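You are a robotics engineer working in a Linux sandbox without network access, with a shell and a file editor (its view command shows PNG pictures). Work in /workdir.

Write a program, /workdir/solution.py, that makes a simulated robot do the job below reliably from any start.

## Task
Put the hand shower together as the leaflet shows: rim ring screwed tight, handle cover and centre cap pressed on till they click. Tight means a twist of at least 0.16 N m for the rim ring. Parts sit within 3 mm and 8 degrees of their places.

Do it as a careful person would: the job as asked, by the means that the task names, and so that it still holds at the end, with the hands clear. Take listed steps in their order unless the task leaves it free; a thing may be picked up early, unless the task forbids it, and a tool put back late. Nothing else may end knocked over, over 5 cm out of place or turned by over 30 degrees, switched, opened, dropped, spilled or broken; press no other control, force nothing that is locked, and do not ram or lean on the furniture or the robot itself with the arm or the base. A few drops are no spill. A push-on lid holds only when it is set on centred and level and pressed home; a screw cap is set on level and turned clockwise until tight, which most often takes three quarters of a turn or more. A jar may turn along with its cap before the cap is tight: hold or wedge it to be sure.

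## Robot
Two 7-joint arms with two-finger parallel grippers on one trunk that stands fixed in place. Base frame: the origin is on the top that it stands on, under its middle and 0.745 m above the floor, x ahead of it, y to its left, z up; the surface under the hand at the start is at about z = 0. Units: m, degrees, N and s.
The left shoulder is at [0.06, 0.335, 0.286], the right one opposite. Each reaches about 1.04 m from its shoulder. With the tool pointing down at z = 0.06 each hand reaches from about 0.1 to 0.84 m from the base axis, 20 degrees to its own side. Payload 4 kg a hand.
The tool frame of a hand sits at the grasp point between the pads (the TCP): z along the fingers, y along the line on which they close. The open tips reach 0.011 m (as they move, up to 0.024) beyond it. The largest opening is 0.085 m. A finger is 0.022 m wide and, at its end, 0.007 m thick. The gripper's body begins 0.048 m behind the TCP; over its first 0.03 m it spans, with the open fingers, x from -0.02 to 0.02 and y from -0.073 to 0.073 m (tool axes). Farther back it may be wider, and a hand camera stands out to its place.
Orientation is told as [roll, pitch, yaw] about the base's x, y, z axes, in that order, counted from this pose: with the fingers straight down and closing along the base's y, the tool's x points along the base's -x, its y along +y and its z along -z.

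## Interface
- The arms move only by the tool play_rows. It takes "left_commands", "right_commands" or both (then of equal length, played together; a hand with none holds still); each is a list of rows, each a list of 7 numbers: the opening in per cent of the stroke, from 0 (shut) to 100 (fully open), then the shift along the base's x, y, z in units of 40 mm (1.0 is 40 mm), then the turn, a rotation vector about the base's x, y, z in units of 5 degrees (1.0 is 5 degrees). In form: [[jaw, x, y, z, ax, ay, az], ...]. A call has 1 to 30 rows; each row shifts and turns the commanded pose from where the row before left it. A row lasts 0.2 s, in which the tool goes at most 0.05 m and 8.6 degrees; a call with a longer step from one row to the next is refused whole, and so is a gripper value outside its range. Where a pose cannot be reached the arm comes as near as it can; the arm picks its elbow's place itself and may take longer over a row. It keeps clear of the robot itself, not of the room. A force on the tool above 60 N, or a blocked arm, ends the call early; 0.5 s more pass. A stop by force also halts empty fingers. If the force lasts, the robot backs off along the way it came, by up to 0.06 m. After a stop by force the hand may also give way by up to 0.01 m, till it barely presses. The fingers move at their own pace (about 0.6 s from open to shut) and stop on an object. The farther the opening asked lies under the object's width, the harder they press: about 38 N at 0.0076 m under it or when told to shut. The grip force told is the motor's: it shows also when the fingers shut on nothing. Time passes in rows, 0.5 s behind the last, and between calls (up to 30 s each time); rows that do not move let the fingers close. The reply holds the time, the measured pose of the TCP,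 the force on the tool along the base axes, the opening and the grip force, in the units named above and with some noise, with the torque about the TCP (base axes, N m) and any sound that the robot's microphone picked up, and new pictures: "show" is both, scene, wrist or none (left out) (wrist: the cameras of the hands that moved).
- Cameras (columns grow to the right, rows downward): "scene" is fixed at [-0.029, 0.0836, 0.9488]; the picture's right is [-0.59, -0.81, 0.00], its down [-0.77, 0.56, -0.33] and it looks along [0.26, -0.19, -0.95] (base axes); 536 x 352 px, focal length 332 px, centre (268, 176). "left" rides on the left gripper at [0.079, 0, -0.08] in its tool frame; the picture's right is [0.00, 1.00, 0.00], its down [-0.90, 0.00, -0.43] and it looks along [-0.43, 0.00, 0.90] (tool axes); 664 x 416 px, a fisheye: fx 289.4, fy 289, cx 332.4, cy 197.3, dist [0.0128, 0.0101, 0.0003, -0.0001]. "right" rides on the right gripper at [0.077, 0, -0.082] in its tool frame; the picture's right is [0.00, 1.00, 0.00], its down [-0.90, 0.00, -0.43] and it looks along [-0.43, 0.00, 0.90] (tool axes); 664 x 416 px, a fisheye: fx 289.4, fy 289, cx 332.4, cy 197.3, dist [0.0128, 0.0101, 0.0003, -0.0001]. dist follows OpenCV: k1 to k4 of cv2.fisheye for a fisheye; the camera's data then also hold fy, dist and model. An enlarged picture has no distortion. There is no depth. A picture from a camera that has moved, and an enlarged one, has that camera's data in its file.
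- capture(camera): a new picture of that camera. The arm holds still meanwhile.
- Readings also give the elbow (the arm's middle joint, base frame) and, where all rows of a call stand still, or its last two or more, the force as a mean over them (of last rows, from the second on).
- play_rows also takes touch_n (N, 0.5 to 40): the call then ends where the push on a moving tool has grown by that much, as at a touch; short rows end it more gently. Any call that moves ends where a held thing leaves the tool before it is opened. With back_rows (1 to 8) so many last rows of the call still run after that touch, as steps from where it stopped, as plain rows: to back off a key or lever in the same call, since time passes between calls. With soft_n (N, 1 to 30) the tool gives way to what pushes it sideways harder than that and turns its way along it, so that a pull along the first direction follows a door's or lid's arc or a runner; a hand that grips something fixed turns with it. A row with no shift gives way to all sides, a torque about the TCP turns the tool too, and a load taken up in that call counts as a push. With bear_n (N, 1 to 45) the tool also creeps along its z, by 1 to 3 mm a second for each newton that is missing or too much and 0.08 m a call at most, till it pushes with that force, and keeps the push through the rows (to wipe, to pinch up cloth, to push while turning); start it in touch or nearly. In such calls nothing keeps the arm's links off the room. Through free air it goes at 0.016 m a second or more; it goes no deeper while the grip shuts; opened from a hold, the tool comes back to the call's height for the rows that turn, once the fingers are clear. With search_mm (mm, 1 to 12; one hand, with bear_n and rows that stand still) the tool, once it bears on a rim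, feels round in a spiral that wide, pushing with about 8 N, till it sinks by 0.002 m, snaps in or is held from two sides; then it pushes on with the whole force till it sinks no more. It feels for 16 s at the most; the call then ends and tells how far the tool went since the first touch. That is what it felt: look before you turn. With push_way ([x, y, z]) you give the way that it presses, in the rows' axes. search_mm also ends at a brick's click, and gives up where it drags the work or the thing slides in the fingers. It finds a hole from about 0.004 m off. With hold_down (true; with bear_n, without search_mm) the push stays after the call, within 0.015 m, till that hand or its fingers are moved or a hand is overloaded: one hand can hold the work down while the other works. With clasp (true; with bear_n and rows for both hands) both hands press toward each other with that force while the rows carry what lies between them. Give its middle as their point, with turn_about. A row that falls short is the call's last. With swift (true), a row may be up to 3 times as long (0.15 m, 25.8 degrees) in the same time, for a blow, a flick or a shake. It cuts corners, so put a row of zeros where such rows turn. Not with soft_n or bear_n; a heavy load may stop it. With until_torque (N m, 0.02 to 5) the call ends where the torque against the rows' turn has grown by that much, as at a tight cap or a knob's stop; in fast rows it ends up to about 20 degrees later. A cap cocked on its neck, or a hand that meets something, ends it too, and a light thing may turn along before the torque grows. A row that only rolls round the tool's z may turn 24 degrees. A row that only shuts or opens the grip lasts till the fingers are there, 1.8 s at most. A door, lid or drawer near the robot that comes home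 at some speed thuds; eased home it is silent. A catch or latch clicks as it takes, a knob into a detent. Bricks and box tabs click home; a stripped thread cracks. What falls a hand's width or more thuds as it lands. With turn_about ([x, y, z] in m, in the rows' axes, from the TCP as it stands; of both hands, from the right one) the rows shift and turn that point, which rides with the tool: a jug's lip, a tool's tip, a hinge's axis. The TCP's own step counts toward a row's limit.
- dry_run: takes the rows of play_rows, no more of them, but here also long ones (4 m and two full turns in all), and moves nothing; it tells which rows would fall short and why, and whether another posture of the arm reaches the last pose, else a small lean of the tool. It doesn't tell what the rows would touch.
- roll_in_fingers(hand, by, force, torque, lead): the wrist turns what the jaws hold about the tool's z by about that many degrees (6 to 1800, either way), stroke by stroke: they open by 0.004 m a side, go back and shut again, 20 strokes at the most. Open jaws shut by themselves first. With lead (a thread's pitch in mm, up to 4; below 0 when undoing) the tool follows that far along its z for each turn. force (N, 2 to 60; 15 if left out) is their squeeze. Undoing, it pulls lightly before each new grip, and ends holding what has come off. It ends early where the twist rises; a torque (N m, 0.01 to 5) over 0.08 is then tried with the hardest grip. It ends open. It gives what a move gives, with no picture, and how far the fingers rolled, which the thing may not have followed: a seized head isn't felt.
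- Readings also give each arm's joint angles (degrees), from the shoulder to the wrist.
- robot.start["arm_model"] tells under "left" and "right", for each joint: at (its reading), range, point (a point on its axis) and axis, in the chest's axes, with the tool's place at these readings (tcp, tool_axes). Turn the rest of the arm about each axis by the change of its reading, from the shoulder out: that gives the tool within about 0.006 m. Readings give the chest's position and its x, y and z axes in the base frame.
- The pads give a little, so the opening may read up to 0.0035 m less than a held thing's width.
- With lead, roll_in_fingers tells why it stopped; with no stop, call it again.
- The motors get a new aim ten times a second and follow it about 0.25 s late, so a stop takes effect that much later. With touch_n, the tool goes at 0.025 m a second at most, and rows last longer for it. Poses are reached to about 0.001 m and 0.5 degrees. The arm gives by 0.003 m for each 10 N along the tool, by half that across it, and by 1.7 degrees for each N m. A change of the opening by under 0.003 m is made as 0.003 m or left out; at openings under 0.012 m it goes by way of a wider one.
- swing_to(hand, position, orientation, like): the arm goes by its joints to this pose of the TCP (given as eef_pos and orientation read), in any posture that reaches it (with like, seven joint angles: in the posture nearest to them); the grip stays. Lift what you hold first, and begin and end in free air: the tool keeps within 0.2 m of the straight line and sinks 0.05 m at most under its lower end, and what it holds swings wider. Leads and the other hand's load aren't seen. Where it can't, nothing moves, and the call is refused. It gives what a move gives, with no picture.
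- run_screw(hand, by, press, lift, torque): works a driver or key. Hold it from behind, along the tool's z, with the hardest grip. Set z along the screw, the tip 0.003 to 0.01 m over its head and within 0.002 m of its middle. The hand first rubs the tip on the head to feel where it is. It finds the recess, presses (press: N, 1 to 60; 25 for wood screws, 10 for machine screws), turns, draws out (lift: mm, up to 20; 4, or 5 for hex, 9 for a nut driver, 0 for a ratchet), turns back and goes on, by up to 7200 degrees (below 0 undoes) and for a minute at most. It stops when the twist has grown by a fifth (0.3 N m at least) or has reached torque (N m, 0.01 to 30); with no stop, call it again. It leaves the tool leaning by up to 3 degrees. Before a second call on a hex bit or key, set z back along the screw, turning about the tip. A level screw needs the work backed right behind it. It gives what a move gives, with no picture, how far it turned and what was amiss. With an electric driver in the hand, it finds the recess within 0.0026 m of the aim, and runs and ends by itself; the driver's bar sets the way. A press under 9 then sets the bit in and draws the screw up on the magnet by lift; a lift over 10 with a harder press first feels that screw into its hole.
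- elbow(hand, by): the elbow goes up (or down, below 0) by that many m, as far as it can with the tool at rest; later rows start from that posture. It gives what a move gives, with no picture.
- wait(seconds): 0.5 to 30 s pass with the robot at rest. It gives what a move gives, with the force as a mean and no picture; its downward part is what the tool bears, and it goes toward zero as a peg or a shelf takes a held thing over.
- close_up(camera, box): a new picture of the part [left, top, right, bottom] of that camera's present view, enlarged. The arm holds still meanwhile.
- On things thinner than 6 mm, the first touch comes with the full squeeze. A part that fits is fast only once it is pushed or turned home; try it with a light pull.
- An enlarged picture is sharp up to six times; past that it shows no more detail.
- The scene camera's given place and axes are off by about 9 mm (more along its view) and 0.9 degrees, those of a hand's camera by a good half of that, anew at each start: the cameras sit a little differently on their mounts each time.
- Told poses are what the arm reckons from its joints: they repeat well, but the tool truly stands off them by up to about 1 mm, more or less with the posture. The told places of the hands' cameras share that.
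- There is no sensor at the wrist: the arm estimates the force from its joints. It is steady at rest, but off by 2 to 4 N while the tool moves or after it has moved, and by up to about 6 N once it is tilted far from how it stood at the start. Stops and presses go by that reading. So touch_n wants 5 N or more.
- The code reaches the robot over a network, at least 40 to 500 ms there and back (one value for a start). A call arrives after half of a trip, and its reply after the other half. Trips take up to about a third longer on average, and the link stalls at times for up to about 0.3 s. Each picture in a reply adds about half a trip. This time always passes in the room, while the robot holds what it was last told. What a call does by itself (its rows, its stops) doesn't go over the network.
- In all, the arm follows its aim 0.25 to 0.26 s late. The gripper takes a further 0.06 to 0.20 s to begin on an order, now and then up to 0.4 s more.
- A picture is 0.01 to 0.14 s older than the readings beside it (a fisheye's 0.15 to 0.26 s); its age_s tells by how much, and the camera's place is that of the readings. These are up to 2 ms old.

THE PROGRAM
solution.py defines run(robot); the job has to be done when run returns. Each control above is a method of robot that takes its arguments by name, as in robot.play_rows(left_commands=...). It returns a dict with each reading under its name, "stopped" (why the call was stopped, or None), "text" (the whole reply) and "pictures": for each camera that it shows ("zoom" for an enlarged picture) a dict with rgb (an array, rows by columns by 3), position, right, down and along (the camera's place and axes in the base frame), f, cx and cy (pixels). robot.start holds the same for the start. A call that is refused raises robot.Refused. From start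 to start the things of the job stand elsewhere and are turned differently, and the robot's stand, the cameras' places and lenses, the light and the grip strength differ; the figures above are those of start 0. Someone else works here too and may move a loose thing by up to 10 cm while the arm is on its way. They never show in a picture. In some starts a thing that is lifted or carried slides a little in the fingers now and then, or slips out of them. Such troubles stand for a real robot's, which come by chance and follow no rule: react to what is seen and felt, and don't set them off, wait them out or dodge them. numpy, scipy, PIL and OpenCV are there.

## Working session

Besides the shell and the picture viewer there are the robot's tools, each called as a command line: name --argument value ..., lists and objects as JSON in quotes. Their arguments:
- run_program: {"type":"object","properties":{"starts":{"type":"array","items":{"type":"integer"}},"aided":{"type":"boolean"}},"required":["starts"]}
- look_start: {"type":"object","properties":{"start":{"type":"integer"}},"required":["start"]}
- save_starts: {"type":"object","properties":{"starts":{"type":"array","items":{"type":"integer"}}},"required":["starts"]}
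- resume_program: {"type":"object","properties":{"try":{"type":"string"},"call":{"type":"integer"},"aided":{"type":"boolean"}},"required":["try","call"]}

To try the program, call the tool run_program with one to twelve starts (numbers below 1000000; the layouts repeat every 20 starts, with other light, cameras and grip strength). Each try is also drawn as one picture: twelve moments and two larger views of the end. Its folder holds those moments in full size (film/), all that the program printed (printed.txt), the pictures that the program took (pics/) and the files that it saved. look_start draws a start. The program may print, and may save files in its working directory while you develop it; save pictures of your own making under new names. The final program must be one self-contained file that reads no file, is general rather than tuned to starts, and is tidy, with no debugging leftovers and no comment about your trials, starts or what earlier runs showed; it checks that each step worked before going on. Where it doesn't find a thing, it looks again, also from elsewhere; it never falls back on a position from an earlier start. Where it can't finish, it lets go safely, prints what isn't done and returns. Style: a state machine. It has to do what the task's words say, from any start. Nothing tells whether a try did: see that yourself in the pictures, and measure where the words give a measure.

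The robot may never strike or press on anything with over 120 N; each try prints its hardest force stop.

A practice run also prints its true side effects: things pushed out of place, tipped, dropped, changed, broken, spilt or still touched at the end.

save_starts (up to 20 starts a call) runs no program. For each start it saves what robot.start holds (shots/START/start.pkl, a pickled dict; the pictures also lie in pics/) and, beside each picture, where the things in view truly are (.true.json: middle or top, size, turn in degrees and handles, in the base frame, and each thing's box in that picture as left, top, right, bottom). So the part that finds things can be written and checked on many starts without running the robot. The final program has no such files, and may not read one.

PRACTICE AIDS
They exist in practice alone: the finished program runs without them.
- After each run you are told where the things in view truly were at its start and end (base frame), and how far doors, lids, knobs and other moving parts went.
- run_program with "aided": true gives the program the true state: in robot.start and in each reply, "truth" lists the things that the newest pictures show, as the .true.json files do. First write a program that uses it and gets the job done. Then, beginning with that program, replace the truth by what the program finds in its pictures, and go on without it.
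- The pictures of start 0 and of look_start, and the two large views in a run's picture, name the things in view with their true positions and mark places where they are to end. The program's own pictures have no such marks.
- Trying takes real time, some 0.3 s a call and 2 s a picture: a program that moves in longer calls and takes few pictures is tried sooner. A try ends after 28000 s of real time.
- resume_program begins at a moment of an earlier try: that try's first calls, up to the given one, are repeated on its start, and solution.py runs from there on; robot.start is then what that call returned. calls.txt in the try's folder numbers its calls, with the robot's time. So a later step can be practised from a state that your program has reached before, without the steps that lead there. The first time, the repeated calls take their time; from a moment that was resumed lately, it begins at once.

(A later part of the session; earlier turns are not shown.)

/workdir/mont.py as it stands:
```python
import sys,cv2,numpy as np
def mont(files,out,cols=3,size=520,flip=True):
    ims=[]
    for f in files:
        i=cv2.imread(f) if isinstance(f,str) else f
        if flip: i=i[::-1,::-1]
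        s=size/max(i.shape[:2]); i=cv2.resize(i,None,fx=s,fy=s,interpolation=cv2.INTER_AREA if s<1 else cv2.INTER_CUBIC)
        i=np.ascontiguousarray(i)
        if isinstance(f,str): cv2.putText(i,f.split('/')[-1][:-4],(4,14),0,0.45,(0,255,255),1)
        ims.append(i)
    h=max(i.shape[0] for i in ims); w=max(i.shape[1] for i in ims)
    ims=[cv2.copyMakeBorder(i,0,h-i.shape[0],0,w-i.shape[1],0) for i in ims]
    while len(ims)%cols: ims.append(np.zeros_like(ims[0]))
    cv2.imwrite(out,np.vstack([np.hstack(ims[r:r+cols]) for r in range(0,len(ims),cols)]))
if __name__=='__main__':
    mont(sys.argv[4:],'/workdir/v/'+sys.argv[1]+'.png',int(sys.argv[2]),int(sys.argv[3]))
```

```bash
cd /workdir && awk '/rim seal/{f=1} f' runs/030_start24/log.txt | grep -v "stopped in row.*changed by" | grep -v "fit \|rim ring" | head -56 | cut -c1-215; grep -n "60\.\? N\|above" runs/030_start24/log.txt | cut -c1-250; grep "fit feel_held_centre" runs/030_start24/log.txt | head -8; python3 mont.py a 3 560 runs/030_start21/o035*.jpg runs/030_start21/o037*.jpg $(ls runs/030_start24/o*feel_held_centre*.jpg | head -1)
```

```text
[201 324s] approach rim seal -> LOOSEN | r [172.1, -12.5, 105.1] hd 60 gap 85.3 grasp right hd 60 tips 22.0 cost 0.1 TRUE [177.0, -14.0, 22.0] tilt 0 yaw -45.0
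[208 333s]       lower from [210.5, -34.0, 56.4] to 44.2: touch=False at [210.2, -34.3, 43.3] tips 18.6
[211 337s] loosen rim seal -> PICK | r [203.9, -30.3, 64.1] hd 60 gap 0.0  TRUE [176.0, -14.0, 22.0] tilt 0 yaw -45.0
[218 346s]       lower from [196.8, -25.9, 62.4] to 43.8: touch=True at [196.3, -25.8, 46.4] tips 21.6
[219 347s]     play_rows {} -> stops so far: 1, the hardest at 60 N | stopped in row 1 (right hand): the force on the tool passed its limit at 60 N (the readings are from after the stop); the commanded pose is now t
[219 347s] pick rim seal -> !! the fingers did not close on it | r [196.6, -25.2, 50.3] hd 60 gap 0.0  TRUE [203.0, -34.0, 20.0] tilt 13 yaw -30.0
[220 348s]     play_rows {} -> stops so far: 1, the hardest at 60 N
[221 349s]     play_rows {} -> stops so far: 1, the hardest at 60 N
[221 349s] recover rim seal -> APPROACH | r [196.8, -25.6, 105.5] hd 60 gap 9.9  TRUE [203.0, -34.0, 20.0] tilt 13 yaw -30.0
[222 351s]     play_rows {} -> stops so far: 1, the hardest at 60 N
[223 351s] approach rim seal -> !! it is not where it was seen | r [172.3, -12.6, 104.7] hd 90 gap 85.3 grasp right hd 60 tips 22.0 cost 0.1 TRUE [203.0, -34.0, 20.0] tilt 13 yaw -30.0
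[224 352s]     play_rows {} -> stops so far: 1, the hardest at 60 N
[224 352s] recover rim seal -> APPROACH | r [172.3, -12.6, 104.7] hd 90 gap 85.3  TRUE [203.0, -34.0, 20.0] tilt 13 yaw -30.0
[224 352s] approach rim seal -> SURVEY | r [172.3, -12.6, 104.7] hd 90 gap 85.3 grasp right hd 60 tips 22.0 cost 0.1 TRUE [203.0, -34.0, 20.0] tilt 13 yaw -30.0
[225 355s]     play_rows {} -> stops so far: 1, the hardest at 60 N
[226 355s] survey rim seal -> APPROACH | r [331.6, -177.5, 301.0] hd 45 gap 85.3 {'rim se': [200.0, -33.0], 'rim ri': [330.0, -254.0], 'centre': [394.0, -107.0]} TRUE [203.0, -34.0, 20.0] tilt 13 yaw -30.0
[227 358s]     play_rows {} -> stops so far: 1, the hardest at 60 N
[229 360s]     play_rows {} -> stops so far: 1, the hardest at 60 N
[230 360s] approach rim seal -> PICK | r [232.7, -75.7, 115.2] hd 60 gap 85.3 grasp right hd 60 tips 23.9 cost 0.2 TRUE [203.0, -34.0, 20.0] tilt 13 yaw -30.0
[231 362s]     play_rows {} -> stops so far: 1, the hardest at 60 N
[232 364s]     play_rows {} -> stops so far: 1, the hardest at 60 N
[233 365s]     play_rows {} -> stops so far: 1, the hardest at 60 N
[234 366s]     play_rows {} -> stops so far: 1, the hardest at 60 N
[235 367s]     play_rows {} -> stops so far: 1, the hardest at 60 N
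[236 368s]     play_rows {} -> stops so far: 1, the hardest at 60 N
[237 371s]     play_rows {'touch_n': 6.0} -> stops so far: 1, the hardest at 60 N
[237 371s]       lower from [180.3, -20.6, 64.6] to 45.7: touch=False at [180.4, -20.6, 46.4] tips 21.6
[238 372s]     play_rows {} -> stops so far: 1, the hardest at 60 N
[239 374s]     play_rows {} -> stops so far: 1, the hardest at 60 N
[240 374s]     play_rows {} -> stops so far: 1, the hardest at 60 N
[240 374s] pick rim seal -> SET_ASIDE | r [180.1, -21.1, 105.1] hd 60 gap 4.8 held [-0.7, -27.1, -25.9] tilt 12.4 yaw -59.7 TRUE [204.0, -34.0, 80.0] tilt 9 yaw -28.0
[241 377s]     play_rows {} -> stops so far: 1, the hardest at 60 N
[242 378s]     play_rows {} -> stops so far: 1, the hardest at 60 N
[243 382s]     play_rows {'touch_n': 6.0} -> stops so far: 1, the hardest at 60 N
[243 382s]       lower from [240.7, -66.5, 67.7] to 33.8: touch=False at [240.9, -66.3, 36.0] tips 11.2 part z 10.1
[244 384s]     play_rows {} -> stops so far: 1, the hardest at 60 N
[245 386s]     play_rows {} -> stops so far: 1, the hardest at 60 N
[245 386s] set_aside rim seal -> APPROACH | r [240.3, -66.1, 104.9] hd -15 gap 16.0  TRUE [234.0, -92.0, 14.0] tilt 0 yaw -103.0
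[246 388s]     play_rows {} -> stops so far: 1, the hardest at 60 N
[247 388s] approach rim seal -> PICK | r [232.4, -92.8, 105.1] hd 30 gap 85.3 grasp right hd 45 tips 11.7 cost 0.0 TRUE [234.0, -92.0, 14.0] tilt 0 yaw -103.0
[248 389s]     play_rows {} -> stops so far: 1, the hardest at 60 N
[249 391s]     play_rows {} -> stops so far: 1, the hardest at 60 N
[250 392s]     play_rows {} -> stops so far: 1, the hardest at 60 N
[251 393s]     play_rows {} -> stops so far: 1, the hardest at 60 N
[252 394s]     play_rows {} -> stops so far: 1, the hardest at 60 N
[253 395s]     play_rows {} -> stops so far: 1, the hardest at 60 N
[254 398s]     play_rows {'touch_n': 6.0} -> stops so far: 1, the hardest at 60 N
[254 398s]       lower from [214.6, -74.1, 56.6] to 33.5: touch=False at [214.4, -73.2, 35.9] tips 11.1
[255 399s]     play_rows {} -> stops so far: 1, the hardest at 60 N
[256 401s]     play_rows {} -> stops so far: 1, the hardest at 60 N
[257 402s]     play_rows {} -> stops so far: 1, the hardest at 60 N
[257 402s] pick rim seal -> ALIGN | r [214.7, -74.1, 105.5] hd 45 gap 4.3 held [-0.4, -27.1, -21.9] tilt 0.0 yaw 0.0 TRUE [234.0, -93.0, 84.0] tilt 0 yaw -103.0
[258 404s]     play_rows {} -> stops so far: 1, the hardest at 60 N
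[259 404s] find_seat rim seal -> None | r [288.9, -170.2, 105.5] hd 45 gap 4.3 seat [327.8, -130.8, 34.0] TRUE [309.0, -189.0, 84.0] tilt 1 yaw -103.0
[260 404s] feel_held rim seal -> True | r [288.9, -170.2, 105.5] hd 45 gap 4.3 held [-0.1, -27.8, -21.9] tilt 0.1 yaw -0.0 TRUE [309.0, -189.0, 84.0] tilt 1 yaw -103.0
[261 405s]     play_rows {} -> stops so far: 1, the hardest at 60 N
106:[219 347s]     play_rows {} -> stops so far: 1, the hardest at 60 N | stopped in row 1 (right hand): the force on the tool passed its limit at 60 N (the readings are from after the stop); the commanded pose is now the measured one
108:[220 348s]     play_rows {} -> stops so far: 1, the hardest at 60 N
109:[221 349s]     play_rows {} -> stops so far: 1, the hardest at 60 N
111:[222 351s]     play_rows {} -> stops so far: 1, the hardest at 60 N
114:[224 352s]     play_rows {} -> stops so far: 1, the hardest at 60 N
117:[225 355s]     play_rows {} -> stops so far: 1, the hardest at 60 N
119:[227 358s]     play_rows {} -> stops so far: 1, the hardest at 60 N
120:[229 360s]     play_rows {} -> stops so far: 1, the hardest at 60 N
124:[231 362s]     play_rows {} -> stops so far: 1, the hardest at 60 N
125:[232 364s]     play_rows {} -> stops so far: 1, the hardest at 60 N
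126:[233 365s]     play_rows {} -> stops so far: 1, the hardest at 60 N
127:[234 366s]     play_rows {} -> stops so far: 1, the hardest at 60 N
128:[235 367s]     play_rows {} -> stops so far: 1, the hardest at 60 N
129:[236 368s]     play_rows {} -> stops so far: 1, the hardest at 60 N
130:[237 371s]     play_rows {'touch_n': 6.0} -> stops so far: 1, the hardest at 60 N
132:[238 372s]     play_rows {} -> stops so far: 1, the hardest at 60 N
133:[239 374s]     play_rows {} -> stops so far: 1, the hardest at 60 N
134:[240 374s]     play_rows {} -> stops so far: 1, the hardest at 60 N
136:[241 377s]     play_rows {} -> stops so far: 1, the hardest at 60 N
137:[242 378s]     play_rows {} -> stops so far: 1, the hardest at 60 N
138:[243 382s]     play_rows {'touch_n': 6.0} -> stops so far: 1, the hardest at 60 N
140:[244 384s]     play_rows {} -> stops so far: 1, the hardest at 60 N
141:[245 386s]     play_rows {} -> stops so far: 1, the hardest at 60 N
143:[246 388s]     play_rows {} -> stops so far: 1, the hardest at 60 N
146:[248 389s]     play_rows {} -> stops so far: 1, the hardest at 60 N
147:[249 391s]     play_rows {} -> stops so far: 1, the hardest at 60 N
148:[250 392s]     play_rows {} -> stops so far: 1, the hardest at 60 N
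149:[251 393s]     play_rows {} -> stops so far: 1, the hardest at 60 N
150:[252 394s]     play_rows {} -> stops so far: 1, the hardest at 60 N
151:[253 395s]     play_rows {} -> stops so far: 1, the hardest at 60 N
152:[254 398s]     play_rows {'touch_n': 6.0} -> stops so far: 1, the hardest at 60 N
154:[255 399s]     play_rows {} -> stops so far: 1, the hardest at 60 N
155:[256 401s]     play_rows {} -> stops so far: 1, the hardest at 60 N
156:[257 402s]     play_rows {} -> stops so far: 1, the hardest at 60 N
158:[258 404s]     play_rows {} -> stops so far: 1, the hardest at 60 N
164:[261 405s]     play_rows {} -> stops so far: 1, the hardest at 60 N
165:[262 406s]     play_rows {} -> stops so far: 1, the hardest at 60 N
166:[263 407s]     play_rows {} -> stops so far: 1, the hardest at 60 N
167:[264 408s]     play_rows {} -> stops so far: 1, the hardest at 60 N
168:[265 409s]     play_rows {} -> stops so far: 1, the hardest at 60 N
169:[266 410s]     play_rows {} -> stops so far: 1, the hardest at 60 N
170:[267 412s]     play_rows {'touch_n': 6.0} -> stops so far: 1, the hardest at 60 N | stopped in row 7 (right hand): the force on the tool changed by as much as was asked; the commanded pose now lies on the row's line, as far along as the tool got
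172:[268 414s]     play_rows {} -> stops so far: 1, the hardest at 60 N
173:[269 415s]     play_rows {} -> stops so far: 1, the hardest at 60 N
176:[270 416s]     play_rows {} -> stops so far: 1, the hardest at 60 N
179:[272 418s]     play_rows {} -> stops so far: 1, the hardest at 60 N
182:[274 419s]     play_rows {} -> stops so far: 1, the hardest at 60 N
183:[275 421s]     play_rows {} -> stops so far: 1, the hardest at 60 N
184:[276 422s]     play_rows {} -> stops so far: 1, the hardest at 60 N
185:[277 423s]     play_rows {} -> stops so far: 1, the hardest at 60 N
186:[278 424s]     play_rows {} -> stops so far: 1, the hardest at 60 N
187:[279 425s]     play_rows {} -> stops so far: 1, the hardest at 60 N
188:[280 427s]     play_rows {'touch_n': 6.0} -> stops so far: 1, the hardest at 60 N
190:[281 429s]     play_rows {} -> stops so far: 1, the hardest at 60 N
191:[282 430s]     play_rows {} -> stops so far: 1, the hardest at 60 N
192:[283 431s]     play_rows {} -> stops so far: 1, the hardest at 60 N
194:[284 433s]     play_rows {} -> stops so far: 1, the hardest at 60 N
200:[287 435s]     play_rows {} -> stops so far: 1, the hardest at 60 N
201:[288 436s]     play_rows {} -> stops so far: 1, the hardest at 60 N
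202:[289 437s]     play_rows {} -> stops so far: 1, the hardest at 60 N
203:[290 438s]     play_rows {} -> stops so far: 1, the hardest at 60 N
204:[291 439s]     play_rows {} -> stops so far: 1, the hardest at 60 N
205:[292 440s]     play_rows {} -> stops so far: 1, the hardest at 60 N
206:[293 442s]     play_rows {'touch_n': 6.0} -> stops so far: 1, the hardest at 60 N | stopped in row 9 (right hand): the force on the tool changed by as much as was asked; the commanded pose now lies on the row's line, as far along as the tool got
209:[294 500s]     roll_in_fingers {'hand': 'right', 'by': 1080.0, 'force': 25.0, 'torque': 0.4, 'lead': 2.0} -> stops so far: 1, the hardest at 60 N | fingers rolled: 712.0 | strokes: 6 | stopped: the twist at the wrist rose to the torque asked for
210:[295 512s]     roll_in_fingers {'hand': 'right', 'by': 1080.0, 'force': 25.0, 'torque': 0.4, 'lead': 2.0} -> stops so far: 1, the hardest at 60 N | fingers rolled: 2.0 | strokes: 2 | stopped: the twist at the wrist rose to the torque asked for
211:[296 513s]     play_rows {} -> stops so far: 1, the hardest at 60 N
213:[297 517s]     play_rows {} -> stops so far: 1, the hardest at 60 N
214:[298 518s]     play_rows {} -> stops so far: 1, the hardest at 60 N
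215:[299 519s]     play_rows {} -> stops so far: 1, the hardest at 60 N
216:[300 520s]     play_rows {} -> stops so far: 1, the hardest at 60 N
217:[301 521s]     play_rows {} -> stops so far: 1, the hardest at 60 N
218:[302 522s]     play_rows {} -> stops so far: 1, the hardest at 60 N
219:[303 525s]     play_rows {'touch_n': 6.0} -> stops so far: 1, the hardest at 60 N | stopped in row 13 (right hand): the force on the tool changed by as much as was asked; the commanded pose now lies on the row's line, as far along as the tool got
222:[304 526s]     play_rows {} -> stops so far: 1, the hardest at 60 N
224:[305 528s]     play_rows {} -> stops so far: 1, the hardest at 60 N
227:[307 529s]     play_rows {} -> stops so far: 1, the hardest at 60 N
228:[308 531s]     play_rows {} -> stops so far: 1, the hardest at 60 N
229:[309 532s]     play_rows {} -> stops so far: 1, the hardest at 60 N
230:[310 533s]     play_rows {} -> stops so far: 1, the hardest at 60 N
231:[311 534s]     play_rows {} -> stops so far: 1, the hardest at 60 N
232:[312 535s]     play_rows {} -> stops so far: 1, the hardest at 60 N
233:[313 537s]     play_rows {'touch_n': 6.0} -> stops so far: 1, the hardest at 60 N
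235:[314 539s]     play_rows {} -> stops so far: 1, the hardest at 60 N
236:[315 540s]     play_rows {} -> stops so far: 1, the hardest at 60 N
237:[316 541s]     play_rows {} -> stops so far: 1, the hardest at 60 N
239:[317 543s]     play_rows {} -> stops so far: 1, the hardest at 60 N
244:[320 545s]     play_rows {} -> stops so far: 1, the hardest at 60 N
245:[321 546s]     play_rows {} -> stops so far: 1, the hardest at 60 N
246:[322 550s]     play_rows {'touch_n': 6.0} -> stops so far: 1, the hardest at 60 N | stopped in row 13 (right hand): the force on the tool changed by as much as was asked; the commanded pose now lies on the row's line, as far along as the tool got
248:[323 551s]     play_rows {} -> stops so far: 1, the hardest at 60 N
249:[324 552s]     play_rows {} -> stops so far: 1, the hardest at 60 N
251:[325 555s]     play_rows {} -> stops so far: 1, the hardest at 60 N
254:[327 556s]     play_rows {} -> stops so far: 1, the hardest at 60 N
255:[328 558s]     play_rows {} -> stops so far: 1, the hardest at 60 N
256:[329 559s]     play_rows {} -> stops so far: 1, the hardest at 60 N
257:[330 560s]     play_rows {} -> stops so far: 1, the hardest at 60 N
258:[331 561s]     play_rows {} -> stops so far: 1, the hardest at 60 N
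259:[332 562s]     play_rows {} -> stops so far: 1, the hardest at 60 N
260:[333 564s]     play_rows {'touch_n': 6.0} -> stops so far: 1, the hardest at 60 N
262:[334 566s]     play_rows {} -> stops so far: 1, the hardest at 60 N
263:[335 567s]     play_rows {} -> stops so far: 1, the hardest at 60 N
264:[336 568s]     play_rows {} -> stops so far: 1, the hardest at 60 N
266:[337 570s]     play_rows {} -> stops so far: 1, the hardest at 60 N
271:[340 572s]     play_rows {} -> stops so far: 1, the hardest at 60 N
272:[341 573s]     play_rows {} -> stops so far: 1, the hardest at 60 N
273:[342 577s]     play_rows {'touch_n': 6.0} -> stops so far: 1, the hardest at 60 N | stopped in row 14 (right hand): the force on the tool changed by as much as was asked; the commanded pose now lies on the row's line, as far along as the tool got
275:[343 578s]     play_rows {} -> stops so far: 1, the hardest at 60 N
276:[344 580s]     play_rows {} -> stops so far: 1, the hardest at 60 N
278:[345 582s]     play_rows {} -> stops so far: 1, the hardest at 60 N
281:[347 584s]     play_rows {} -> stops so far: 1, the hardest at 60 N
282:[348 585s]     play_rows {} -> stops so far: 1, the hardest at 60 N
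< truncated lines 169-583 >
...ar: 1, the hardest at 60 N
958:[842 1263s]     play_rows {} -> stops so far: 1, the hardest at 60 N
959:[843 1264s]     play_rows {} -> stops so far: 1, the hardest at 60 N
960:[844 1265s]     play_rows {} -> stops so far: 1, the hardest at 60 N
961:[845 1266s]     play_rows {} -> stops so far: 1, the hardest at 60 N
962:[846 1267s]     play_rows {} -> stops so far: 1, the hardest at 60 N
963:[847 1269s]     play_rows {'touch_n': 6.0} -> stops so far: 1, the hardest at 60 N
965:[848 1271s]     play_rows {} -> stops so far: 1, the hardest at 60 N
966:[849 1272s]     play_rows {} -> stops so far: 1, the hardest at 60 N
967:[850 1273s]     play_rows {} -> stops so far: 1, the hardest at 60 N
969:[851 1274s]     play_rows {} -> stops so far: 1, the hardest at 60 N
974:[854 1277s]     play_rows {} -> stops so far: 1, the hardest at 60 N
975:[855 1278s]     play_rows {} -> stops so far: 1, the hardest at 60 N
976:[856 1281s]     play_rows {'touch_n': 6.0} -> stops so far: 1, the hardest at 60 N | stopped in row 13 (right hand): the force on the tool changed by as much as was asked; the commanded pose now lies on the row's line, as far along as the tool go
978:[857 1283s]     play_rows {} -> stops so far: 1, the hardest at 60 N
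979:[858 1284s]     play_rows {} -> stops so far: 1, the hardest at 60 N
981:[859 1286s]     play_rows {} -> stops so far: 1, the hardest at 60 N
984:[861 1288s]     play_rows {} -> stops so far: 1, the hardest at 60 N
985:[862 1290s]     play_rows {} -> stops so far: 1, the hardest at 60 N
986:[863 1290s]     play_rows {} -> stops so far: 1, the hardest at 60 N
987:[864 1291s]     play_rows {} -> stops so far: 1, the hardest at 60 N
988:[865 1292s]     play_rows {} -> stops so far: 1, the hardest at 60 N
989:[866 1293s]     play_rows {} -> stops so far: 1, the hardest at 60 N
990:[867 1296s]     play_rows {'touch_n': 6.0} -> stops so far: 1, the hardest at 60 N
992:[868 1298s]     play_rows {} -> stops so far: 1, the hardest at 60 N
993:[869 1299s]     play_rows {} -> stops so far: 1, the hardest at 60 N
994:[870 1300s]     play_rows {} -> stops so far: 1, the hardest at 60 N
996:[871 1301s]     play_rows {} -> stops so far: 1, the hardest at 60 N
1001:[874 1304s]     play_rows {} -> stops so far: 1, the hardest at 60 N
1002:[875 1305s]     play_rows {} -> stops so far: 1, the hardest at 60 N
1003:[876 1308s]     play_rows {'touch_n': 6.0} -> stops so far: 1, the hardest at 60 N | stopped in row 13 (right hand): the force on the tool changed by as much as was asked; the commanded pose now lies on the row's line, as far along as the tool g
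1005:[877 1310s]     play_rows {} -> stops so far: 1, the hardest at 60 N
1006:[878 1311s]     play_rows {} -> stops so far: 1, the hardest at 60 N
1008:[879 1313s]     play_rows {} -> stops so far: 1, the hardest at 60 N
1011:[881 1315s]     play_rows {} -> stops so far: 1, the hardest at 60 N
1012:[882 1317s]     play_rows {} -> stops so far: 1, the hardest at 60 N
1013:[883 1318s]     play_rows {} -> stops so far: 1, the hardest at 60 N
1014:[884 1320s]     play_rows {'touch_n': 6.0} -> stops so far: 1, the hardest at 60 N
1016:[885 1322s]     play_rows {} -> stops so far: 1, the hardest at 60 N
1017:[886 1323s]     play_rows {} -> stops so far: 1, the hardest at 60 N
1018:[887 1324s]     play_rows {} -> stops so far: 1, the hardest at 60 N
1020:[888 1325s]     play_rows {} -> stops so far: 1, the hardest at 60 N
1025:[891 1328s]     play_rows {} -> stops so far: 1, the hardest at 60 N
1026:[892 1329s]     play_rows {} -> stops so far: 1, the hardest at 60 N
1027:[893 1332s]     play_rows {'touch_n': 6.0} -> stops so far: 1, the hardest at 60 N | stopped in row 14 (right hand): the force on the tool changed by as much as was asked; the commanded pose now lies on the row's line, as far along as the tool g
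1029:[894 1334s]     play_rows {} -> stops so far: 1, the hardest at 60 N
1030:[895 1335s]     play_rows {} -> stops so far: 1, the hardest at 60 N
1032:[896 1337s]     play_rows {} -> stops so far: 1, the hardest at 60 N
1035:[898 1339s]     play_rows {} -> stops so far: 1, the hardest at 60 N
1036:[899 1341s]     play_rows {} -> stops so far: 1, the hardest at 60 N
1037:[900 1342s]     play_rows {} -> stops so far: 1, the hardest at 60 N
1038:[901 1343s]     play_rows {} -> stops so far: 1, the hardest at 60 N
1039:[902 1344s]     play_rows {} -> stops so far: 1, the hardest at 60 N
1040:[903 1345s]     play_rows {} -> stops so far: 1, the hardest at 60 N
1041:[904 1347s]     play_rows {'touch_n': 6.0} -> stops so far: 1, the hardest at 60 N
1043:[905 1348s]     play_rows {} -> stops so far: 1, the hardest at 60 N
1044:[906 1350s]     play_rows {} -> stops so far: 1, the hardest at 60 N
1045:[907 1351s]     play_rows {} -> stops so far: 1, the hardest at 60 N
1047:[908 1352s]     play_rows {} -> stops so far: 1, the hardest at 60 N
1052:[911 1355s]     play_rows {} -> stops so far: 1, the hardest at 60 N
1053:[912 1356s]     play_rows {} -> stops so far: 1, the hardest at 60 N
1054:[913 1359s]     play_rows {'touch_n': 6.0} -> stops so far: 1, the hardest at 60 N | stopped in row 14 (right hand): the force on the tool changed by as much as was asked; the commanded pose now lies on the row's line, as far along as the tool g
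1056:[914 1361s]     play_rows {} -> stops so far: 1, the hardest at 60 N
1057:[915 1362s]     play_rows {} -> stops so far: 1, the hardest at 60 N
1059:[916 1364s]     play_rows {} -> stops so far: 1, the hardest at 60 N
1062:[918 1366s]     play_rows {} -> stops so far: 1, the hardest at 60 N
1063:[919 1368s]     play_rows {} -> stops so far: 1, the hardest at 60 N
1064:[920 1369s]     play_rows {} -> stops so far: 1, the hardest at 60 N
1065:[921 1370s]     play_rows {} -> stops so far: 1, the hardest at 60 N
1066:[922 1372s]     play_rows {'touch_n': 6.0} -> stops so far: 1, the hardest at 60 N
1068:[923 1374s]     play_rows {} -> stops so far: 1, the hardest at 60 N
1069:[924 1375s]     play_rows {} -> stops so far: 1, the hardest at 60 N
1070:[925 1376s]     play_rows {} -> stops so far: 1, the hardest at 60 N
1072:[926 1377s]     play_rows {} -> stops so far: 1, the hardest at 60 N
1077:[929 1380s]     play_rows {} -> stops so far: 1, the hardest at 60 N
1078:[930 1381s]     play_rows {} -> stops so far: 1, the hardest at 60 N
1079:[931 1384s]     play_rows {'touch_n': 6.0} -> stops so far: 1, the hardest at 60 N | stopped in row 15 (right hand): the force on the tool changed by as much as was asked; the commanded pose now lies on the row's line, as far along as the tool g
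1081:[932 1386s]     play_rows {} -> stops so far: 1, the hardest at 60 N
1082:[933 1387s]     play_rows {} -> stops so far: 1, the hardest at 60 N
1084:[934 1390s]     play_rows {} -> stops so far: 1, the hardest at 60 N
1087:[936 1391s]     play_rows {} -> stops so far: 1, the hardest at 60 N
1088:[937 1392s]     play_rows {} -> stops so far: 1, the hardest at 60 N
1089:[938 1394s]     play_rows {} -> stops so far: 1, the hardest at 60 N
1090:[939 1394s]     play_rows {} -> stops so far: 1, the hardest at 60 N
1091:[940 1395s]     play_rows {} -> stops so far: 1, the hardest at 60 N
1092:[941 1396s]     play_rows {} -> stops so far: 1, the hardest at 60 N
1093:[942 1399s]     play_rows {'touch_n': 6.0} -> stops so far: 1, the hardest at 60 N
1095:[943 1400s]     play_rows {} -> stops so far: 1, the hardest at 60 N
1096:[944 1402s]     play_rows {} -> stops so far: 1, the hardest at 60 N
1097:[945 1403s]     play_rows {} -> stops so far: 1, the hardest at 60 N
1099:[946 1404s]     play_rows {} -> stops so far: 1, the hardest at 60 N
1104:[949 1407s]     play_rows {} -> stops so far: 1, the hardest at 60 N
1105:[950 1408s]     play_rows {} -> stops so far: 1, the hardest at 60 N
1106:[951 1411s]     play_rows {'touch_n': 6.0} -> stops so far: 1, the hardest at 60 N | stopped in row 14 (right hand): the force on the tool changed by as much as was asked; the commanded pose now lies on the row's line, as far along as the tool g
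1108:[952 1413s]     play_rows {} -> stops so far: 1, the hardest at 60 N
1109:[953 1414s]     play_rows {} -> stops so far: 1, the hardest at 60 N
1111:[954 1416s]     play_rows {} -> stops so far: 1, the hardest at 60 N
1114:[956 1418s]     play_rows {} -> stops so far: 1, the hardest at 60 N
1115:[957 1419s]     play_rows {} -> stops so far: 1, the hardest at 60 N
1116:[958 1420s]     play_rows {} -> stops so far: 1, the hardest at 60 N
1117:[959 1421s]     play_rows {} -> stops so far: 1, the hardest at 60 N
1118:[960 1422s]     play_rows {} -> stops so far: 1, the hardest at 60 N
1119:[961 1423s]     play_rows {} -> stops so far: 1, the hardest at 60 N
1120:[962 1425s]     play_rows {'touch_n': 6.0} -> stops so far: 1, the hardest at 60 N
1122:[963 1427s]     play_rows {} -> stops so far: 1, the hardest at 60 N
1123:[964 1428s]     play_rows {} -> stops so far: 1, the hardest at 60 N
1124:[965 1429s]     play_rows {} -> stops so far: 1, the hardest at 60 N
1126:[966 1431s]     play_rows {} -> stops so far: 1, the hardest at 60 N
1131:[969 1433s]     play_rows {} -> stops so far: 1, the hardest at 60 N
1132:[970 1434s]     play_rows {} -> stops so far: 1, the hardest at 60 N
1133:[971 1438s]     play_rows {'touch_n': 6.0} -> stops so far: 1, the hardest at 60 N | stopped in row 13 (right hand): the force on the tool changed by as much as was asked; the commanded pose now lies on the row's line, as far along as the tool g
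1135:[972 1439s]     play_rows {} -> stops so far: 1, the hardest at 60 N
1136:[973 1440s]     play_rows {} -> stops so far: 1, the hardest at 60 N
1138:[974 1443s]     play_rows {} -> stops so far: 1, the hardest at 60 N
1141:[976 1444s]     play_rows {} -> stops so far: 1, the hardest at 60 N
1142:[977 1446s]     play_rows {} -> stops so far: 1, the hardest at 60 N
1143:[978 1447s]     play_rows {} -> stops so far: 1, the hardest at 60 N
1144:[979 1448s]     play_rows {} -> stops so far: 1, the hardest at 60 N
1145:[980 1450s]     play_rows {'touch_n': 6.0} -> stops so far: 1, the hardest at 60 N
1147:[981 1452s]     play_rows {} -> stops so far: 1, the hardest at 60 N
1148:[982 1453s]     play_rows {} -> stops so far: 1, the hardest at 60 N
1149:[983 1454s]     play_rows {} -> stops so far: 1, the hardest at 60 N
1151:[984 1455s]     play_rows {} -> stops so far: 1, the hardest at 60 N
1156:[987 1458s]     play_rows {} -> stops so far: 1, the hardest at 60 N
1157:[988 1459s]     play_rows {} -> stops so far: 1, the hardest at 60 N
1158:[989 1462s]     play_rows {'touch_n': 6.0} -> stops so far: 1, the hardest at 60 N | stopped in row 14 (right hand): the force on the tool changed by as much as was asked; the commanded pose now lies on the row's line, as far along as the tool g
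1160:[990 1464s]     play_rows {} -> stops so far: 1, the hardest at 60 N
1161:[991 1465s]     play_rows {} -> stops so far: 1, the hardest at 60 N
1163:[992 1467s]     play_rows {} -> stops so far: 1, the hardest at 60 N
1166:[994 1469s]     play_rows {} -> stops so far: 1, the hardest at 60 N
1167:[995 1470s]     play_rows {} -> stops so far: 1, the hardest at 60 N
1168:[996 1471s]     play_rows {} -> stops so far: 1, the hardest at 60 N
1169:[997 1472s]     play_rows {} -> stops so far: 1, the hardest at 60 N
1170:[998 1473s]     play_rows {} -> stops so far: 1, the hardest at 60 N
1171:[999 1474s]     play_rows {} -> stops so far: 1, the hardest at 60 N
1172:[1000 1476s]     play_rows {'touch_n': 6.0} -> stops so far: 1, the hardest at 60 N
1174:[1001 1478s]     play_rows {} -> stops so far: 1, the hardest at 60 N
1175:[1002 1479s]     play_rows {} -> stops so far: 1, the hardest at 60 N
1176:[1003 1480s]     play_rows {} -> stops so far: 1, the hardest at 60 N
1178:[1004 1482s]     play_rows {} -> stops so far: 1, the hardest at 60 N
1183:[1007 1484s]     play_rows {} -> stops so far: 1, the hardest at 60 N
1184:[1008 1485s]     play_rows {} -> stops so far: 1, the hardest at 60 N
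1185:[1009 1489s]     play_rows {'touch_n': 6.0} -> stops so far: 1, the hardest at 60 N | stopped in row 13 (right hand): the force on the tool changed by as much as was asked; the commanded pose now lies on the row's line, as far along as the tool 
1187:[1010 1490s]     play_rows {} -> stops so far: 1, the hardest at 60 N
1188:[1011 1492s]     play_rows {} -> stops so far: 1, the hardest at 60 N
1190:[1012 1494s]     play_rows {} -> stops so far: 1, the hardest at 60 N
1193:[1014 1496s]     play_rows {} -> stops so far: 1, the hardest at 60 N
1194:[1015 1497s]     play_rows {} -> stops so far: 1, the hardest at 60 N
1195:[1016 1498s]     play_rows {} -> stops so far: 1, the hardest at 60 N
1196:[1017 1499s]     play_rows {} -> stops so far: 1, the hardest at 60 N
1197:[1018 1500s]     play_rows {} -> stops so far: 1, the hardest at 60 N
1198:[1019 1501s]     play_rows {} -> stops so far: 1, the hardest at 60 N
1199:[1020 1504s]     play_rows {'touch_n': 6.0} -> stops so far: 1, the hardest at 60 N
1201:[1021 1505s]     play_rows {} -> stops so far: 1, the hardest at 60 N
1202:[1022 1506s]     play_rows {} -> stops so far: 1, the hardest at 60 N
1203:[1023 1508s]     play_rows {} -> stops so far: 1, the hardest at 60 N
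1205:[1024 1509s]     play_rows {} -> stops so far: 1, the hardest at 60 N
1210:[1027 1510s]     play_rows {} -> stops so far: 1, the hardest at 60 N
1211:[1028 1512s]     play_rows {} -> stops so far: 1, the hardest at 60 N
1212:[1029 1513s]     play_rows {} -> stops so far: 1, the hardest at 60 N
1213:[1030 1517s]     play_rows {'touch_n': 6.0} -> stops so far: 1, the hardest at 60 N | stopped in row 14 (right hand): the force on the tool changed by as much as was asked; the commanded pose now lies on the row's line, as far along as the tool 
1215:[1031 1518s]     play_rows {} -> stops so far: 1, the hardest at 60 N
1216:[1032 1520s]     play_rows {} -> stops so far: 1, the hardest at 60 N
1218:[1033 1522s]     play_rows {} -> stops so far: 1, the hardest at 60 N
1219:[1034 1527s]     swing_to {'hand': 'right', 'position': [0.26569203509969264, -0.580134221798073, 0.36], 'orientation': [0.0, 0.0, 130.0]} -> stops so far: 1, the hardest at 60 N
[319 543s]       fit feel_held_centrec o039 c=[282.3, -156.8, 77.9] tilt=2.6 yaw=29.9 sup=0.38
[339 570s]       fit feel_held_centrec o042 c=[288.3, -162.5, 76.9] tilt=15.5 yaw=39.9 sup=0.37
[359 597s]       fit feel_held_centrec o045 c=[288.5, -162.4, 76.6] tilt=15.6 yaw=39.8 sup=0.48
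[377 622s]       fit feel_held_centrec o048 c=[287.3, -163.2, 74.4] tilt=12.5 yaw=40.0 sup=0.41
[397 650s]       fit feel_held_centrec o051 c=[287.8, -162.4, 74.9] tilt=14.8 yaw=39.7 sup=0.42
[414 674s]       fit feel_held_centrec o054 c=[287.8, -162.9, 75.0] tilt=12.9 yaw=40.1 sup=0.42
[434 702s]       fit feel_held_centrec o057 c=[290.8, -161.1, 79.6] tilt=15.8 yaw=39.8 sup=0.45
[454 728s]       fit feel_held_centrec o060 c=[289.1, -163.2, 77.1] tilt=14.6 yaw=40.2 sup=0.42
```

View /workdir/v/a.png

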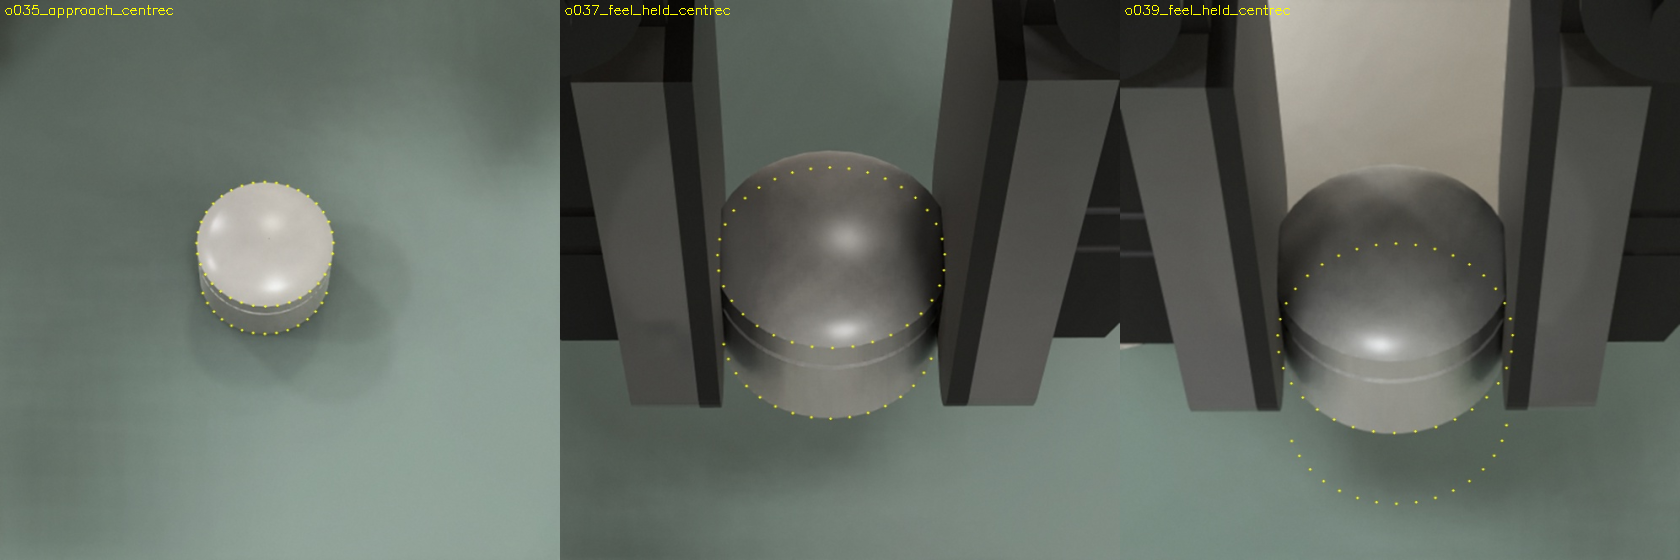

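```bash
cd /workdir && ls && wc -l src/*.py && cat build.sh && cat src/10_core.py src/20_picture.py
```

```text
__pycache__
build.sh
cal.pkl
collect_old.py
dev.py
ds.py
exp
exp.sh
final.py
lib0.py
m1.py
mont.py
op.py
pics
runs
shots
solution.py
src
start0
t1.py
t10.py
t11.py
t2.py
t3.py
t4.py
t5.py
t6.py
t7.py
t8.py
t9.py
tab.py
v
x1.npy
   39 src/10_core.py
   95 src/20_picture.py
  229 src/30_fit.py
  157 src/40_things.py
  171 src/50_hand.py
  102 src/60_plan.py
  551 src/70_job.py
   69 src/90_dev.py
 1413 total
#!/bin/sh
cd /workdir
cat src/[1-7]0_*.py > final.py
if [ "$1" = final ]; then cp final.py solution.py; else cat final.py src/90_dev.py > solution.py; fi
python3 -m py_compile solution.py && wc -l solution.py
"""Assembles the hand shower on its board, in the order of the leaflet.

Lengths are in metres and angles in degrees. A hand's "heading" is the way in which its camera
sticks out; the fingers close across it. The board's frame has u along the shower's handle and
v toward the leaflet.
"""
import re
from dataclasses import dataclass
from enum import Enum, auto
from itertools import product

import cv2
import numpy as np
from scipy.ndimage import map_coordinates
from scipy.optimize import least_squares
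from scipy.spatial import ConvexHull
from scipy.spatial.transform import Rotation

MM = 0.001


def wrap(angle):
    return (angle + 180.0) % 360.0 - 180.0


def way(angle):
    return np.array([np.cos(np.radians(angle)), np.sin(np.radians(angle))])


def bearing(vector):
    return float(np.degrees(np.arctan2(vector[1], vector[0])))


def at(xy, z):
    return np.array([xy[0], xy[1], z], float)


def about_z(angle):
    return Rotation.from_euler('z', angle, degrees=True)


# ---------------------------------------------------------------- pictures

BOARD_COLOUR = np.array([0.315, 0.355, 0.330])


def ramp(value, low, high):
    return np.clip((value - low) / (high - low), 0.0, 1.0)


def shade_of(rgb, name):
    """One aspect of a white-balanced picture, as an image with one or more channels."""
    r, g, b = np.moveaxis(rgb, -1, 0)
    total = r + g + b + 12.0
    red, green, blue = (r - g) / total, (g - (r + b) / 2) / total, (b - r) / total
    channels = {
        'any': lambda: [np.log(total), 4 * red, 4 * blue],
        'light': lambda: [np.log(total)],
        'grey': lambda: [ramp(np.abs(green) + np.abs(red) / 2, 0.045, 0.015)],
        'board': lambda: [ramp(green, 0.01, 0.035) * ramp(red, 0.0, -0.02)],
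        'orange': lambda: [ramp(red, 0.08, 0.19)],
        'red': lambda: [ramp(red, 0.12, 0.30)],
        'green': lambda: [ramp(green, 0.07, 0.14)],
        'blue': lambda: [ramp(blue - 2 * green, 0.10, 0.26)],
        'sky': lambda: [ramp(blue, 0.025, 0.10) * ramp(green, -0.03, -0.005)],
    }[name]()
    return np.stack(channels, axis=-1).astype(np.float32)


def blurred(image, sigma):
    return cv2.GaussianBlur(image, (0, 0), sigma).reshape(image.shape)


def sample(image, pixels):
    """The image's channels at these (column, row) places; the border continues outward."""
    rows, columns = pixels[..., 1], pixels[..., 0]
    return np.stack([map_coordinates(image[..., c], [rows, columns], order=1, mode='nearest')
                     for c in range(image.shape[2])], axis=-1)


def edge_field(shade, sigma, signed):
    """Per pixel a vector up to 1 long: down the slope if signed, else at twice the slope's angle."""
    down, right = np.gradient(blurred(shade, sigma) * sigma, axis=(0, 1))
    power = (right ** 2 + down ** 2).sum(axis=2, keepdims=True)
    if signed:
        return -np.concatenate([right, down], axis=2) / np.sqrt(power + 0.06 ** 2)
    parts = [(right ** 2 - down ** 2).sum(axis=2), (2 * right * down).sum(axis=2)]
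    return np.stack(parts, axis=-1) / (power + 0.025 ** 2)


class Picture:
    """A picture with its camera. `mount` corrects the told place and axes, `tint` the colours."""

    def __init__(self, data, mount=None, tint=None):
        self.rgb = np.asarray(data['rgb'])
        self.f, self.fy = data['f'], data.get('fy') or data['f']
        self.cx, self.cy = data['cx'], data['cy']
        self.dist = data['dist'] if data.get('model') == 'fisheye' else None
        self.told_place = np.array(data['position'], float)
        self.told_axes = np.array([data['right'], data['down'], data['along']], float).T
        self.tint = np.ones(3) if tint is None else tint
        self.shades = {}
        self.correct(mount)

    def correct(self, mount):
        mount = np.zeros(6) if mount is None else mount
        self.place = self.told_place + self.told_axes @ mount[:3]
        self.axes = self.told_axes @ Rotation.from_rotvec(mount[3:]).as_matrix()

    def project(self, points):
        x, y, z = np.moveaxis((points - self.place) @ self.axes, -1, 0)
        if self.dist is None:
            scale = 1.0 / np.maximum(z, 1e-6)
        else:
            radius = np.hypot(x, y) + 1e-12
            angle = np.arctan2(radius, z)
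            scale = angle * (1 + sum(k * angle ** (2 * i + 2) for i, k in enumerate(self.dist))) / radius
        return np.stack([self.cx + self.f * x * scale, self.cy + self.fy * y * scale], axis=-1)

    def shows(self, pixels):
        return ((pixels >= 1) & (pixels <= np.array(self.rgb.shape[1::-1]) - 2)).all(axis=-1)

    def scale(self, point):
        """Pixels per metre, across the line of sight, at this point."""
        ends = self.project(np.array([point, point + MM * self.axes[:, 0]]))
        return float(np.linalg.norm(ends[1] - ends[0])) / MM

    def colours(self, points):
        return sample(self.rgb.astype(np.float32), self.project(points)) * self.tint

    def shade(self, name):
        if name not in self.shades:
            self.shades[name] = shade_of(blurred(self.rgb.astype(np.float32), 0.8) * self.tint, name)
        return self.shades[name]
```

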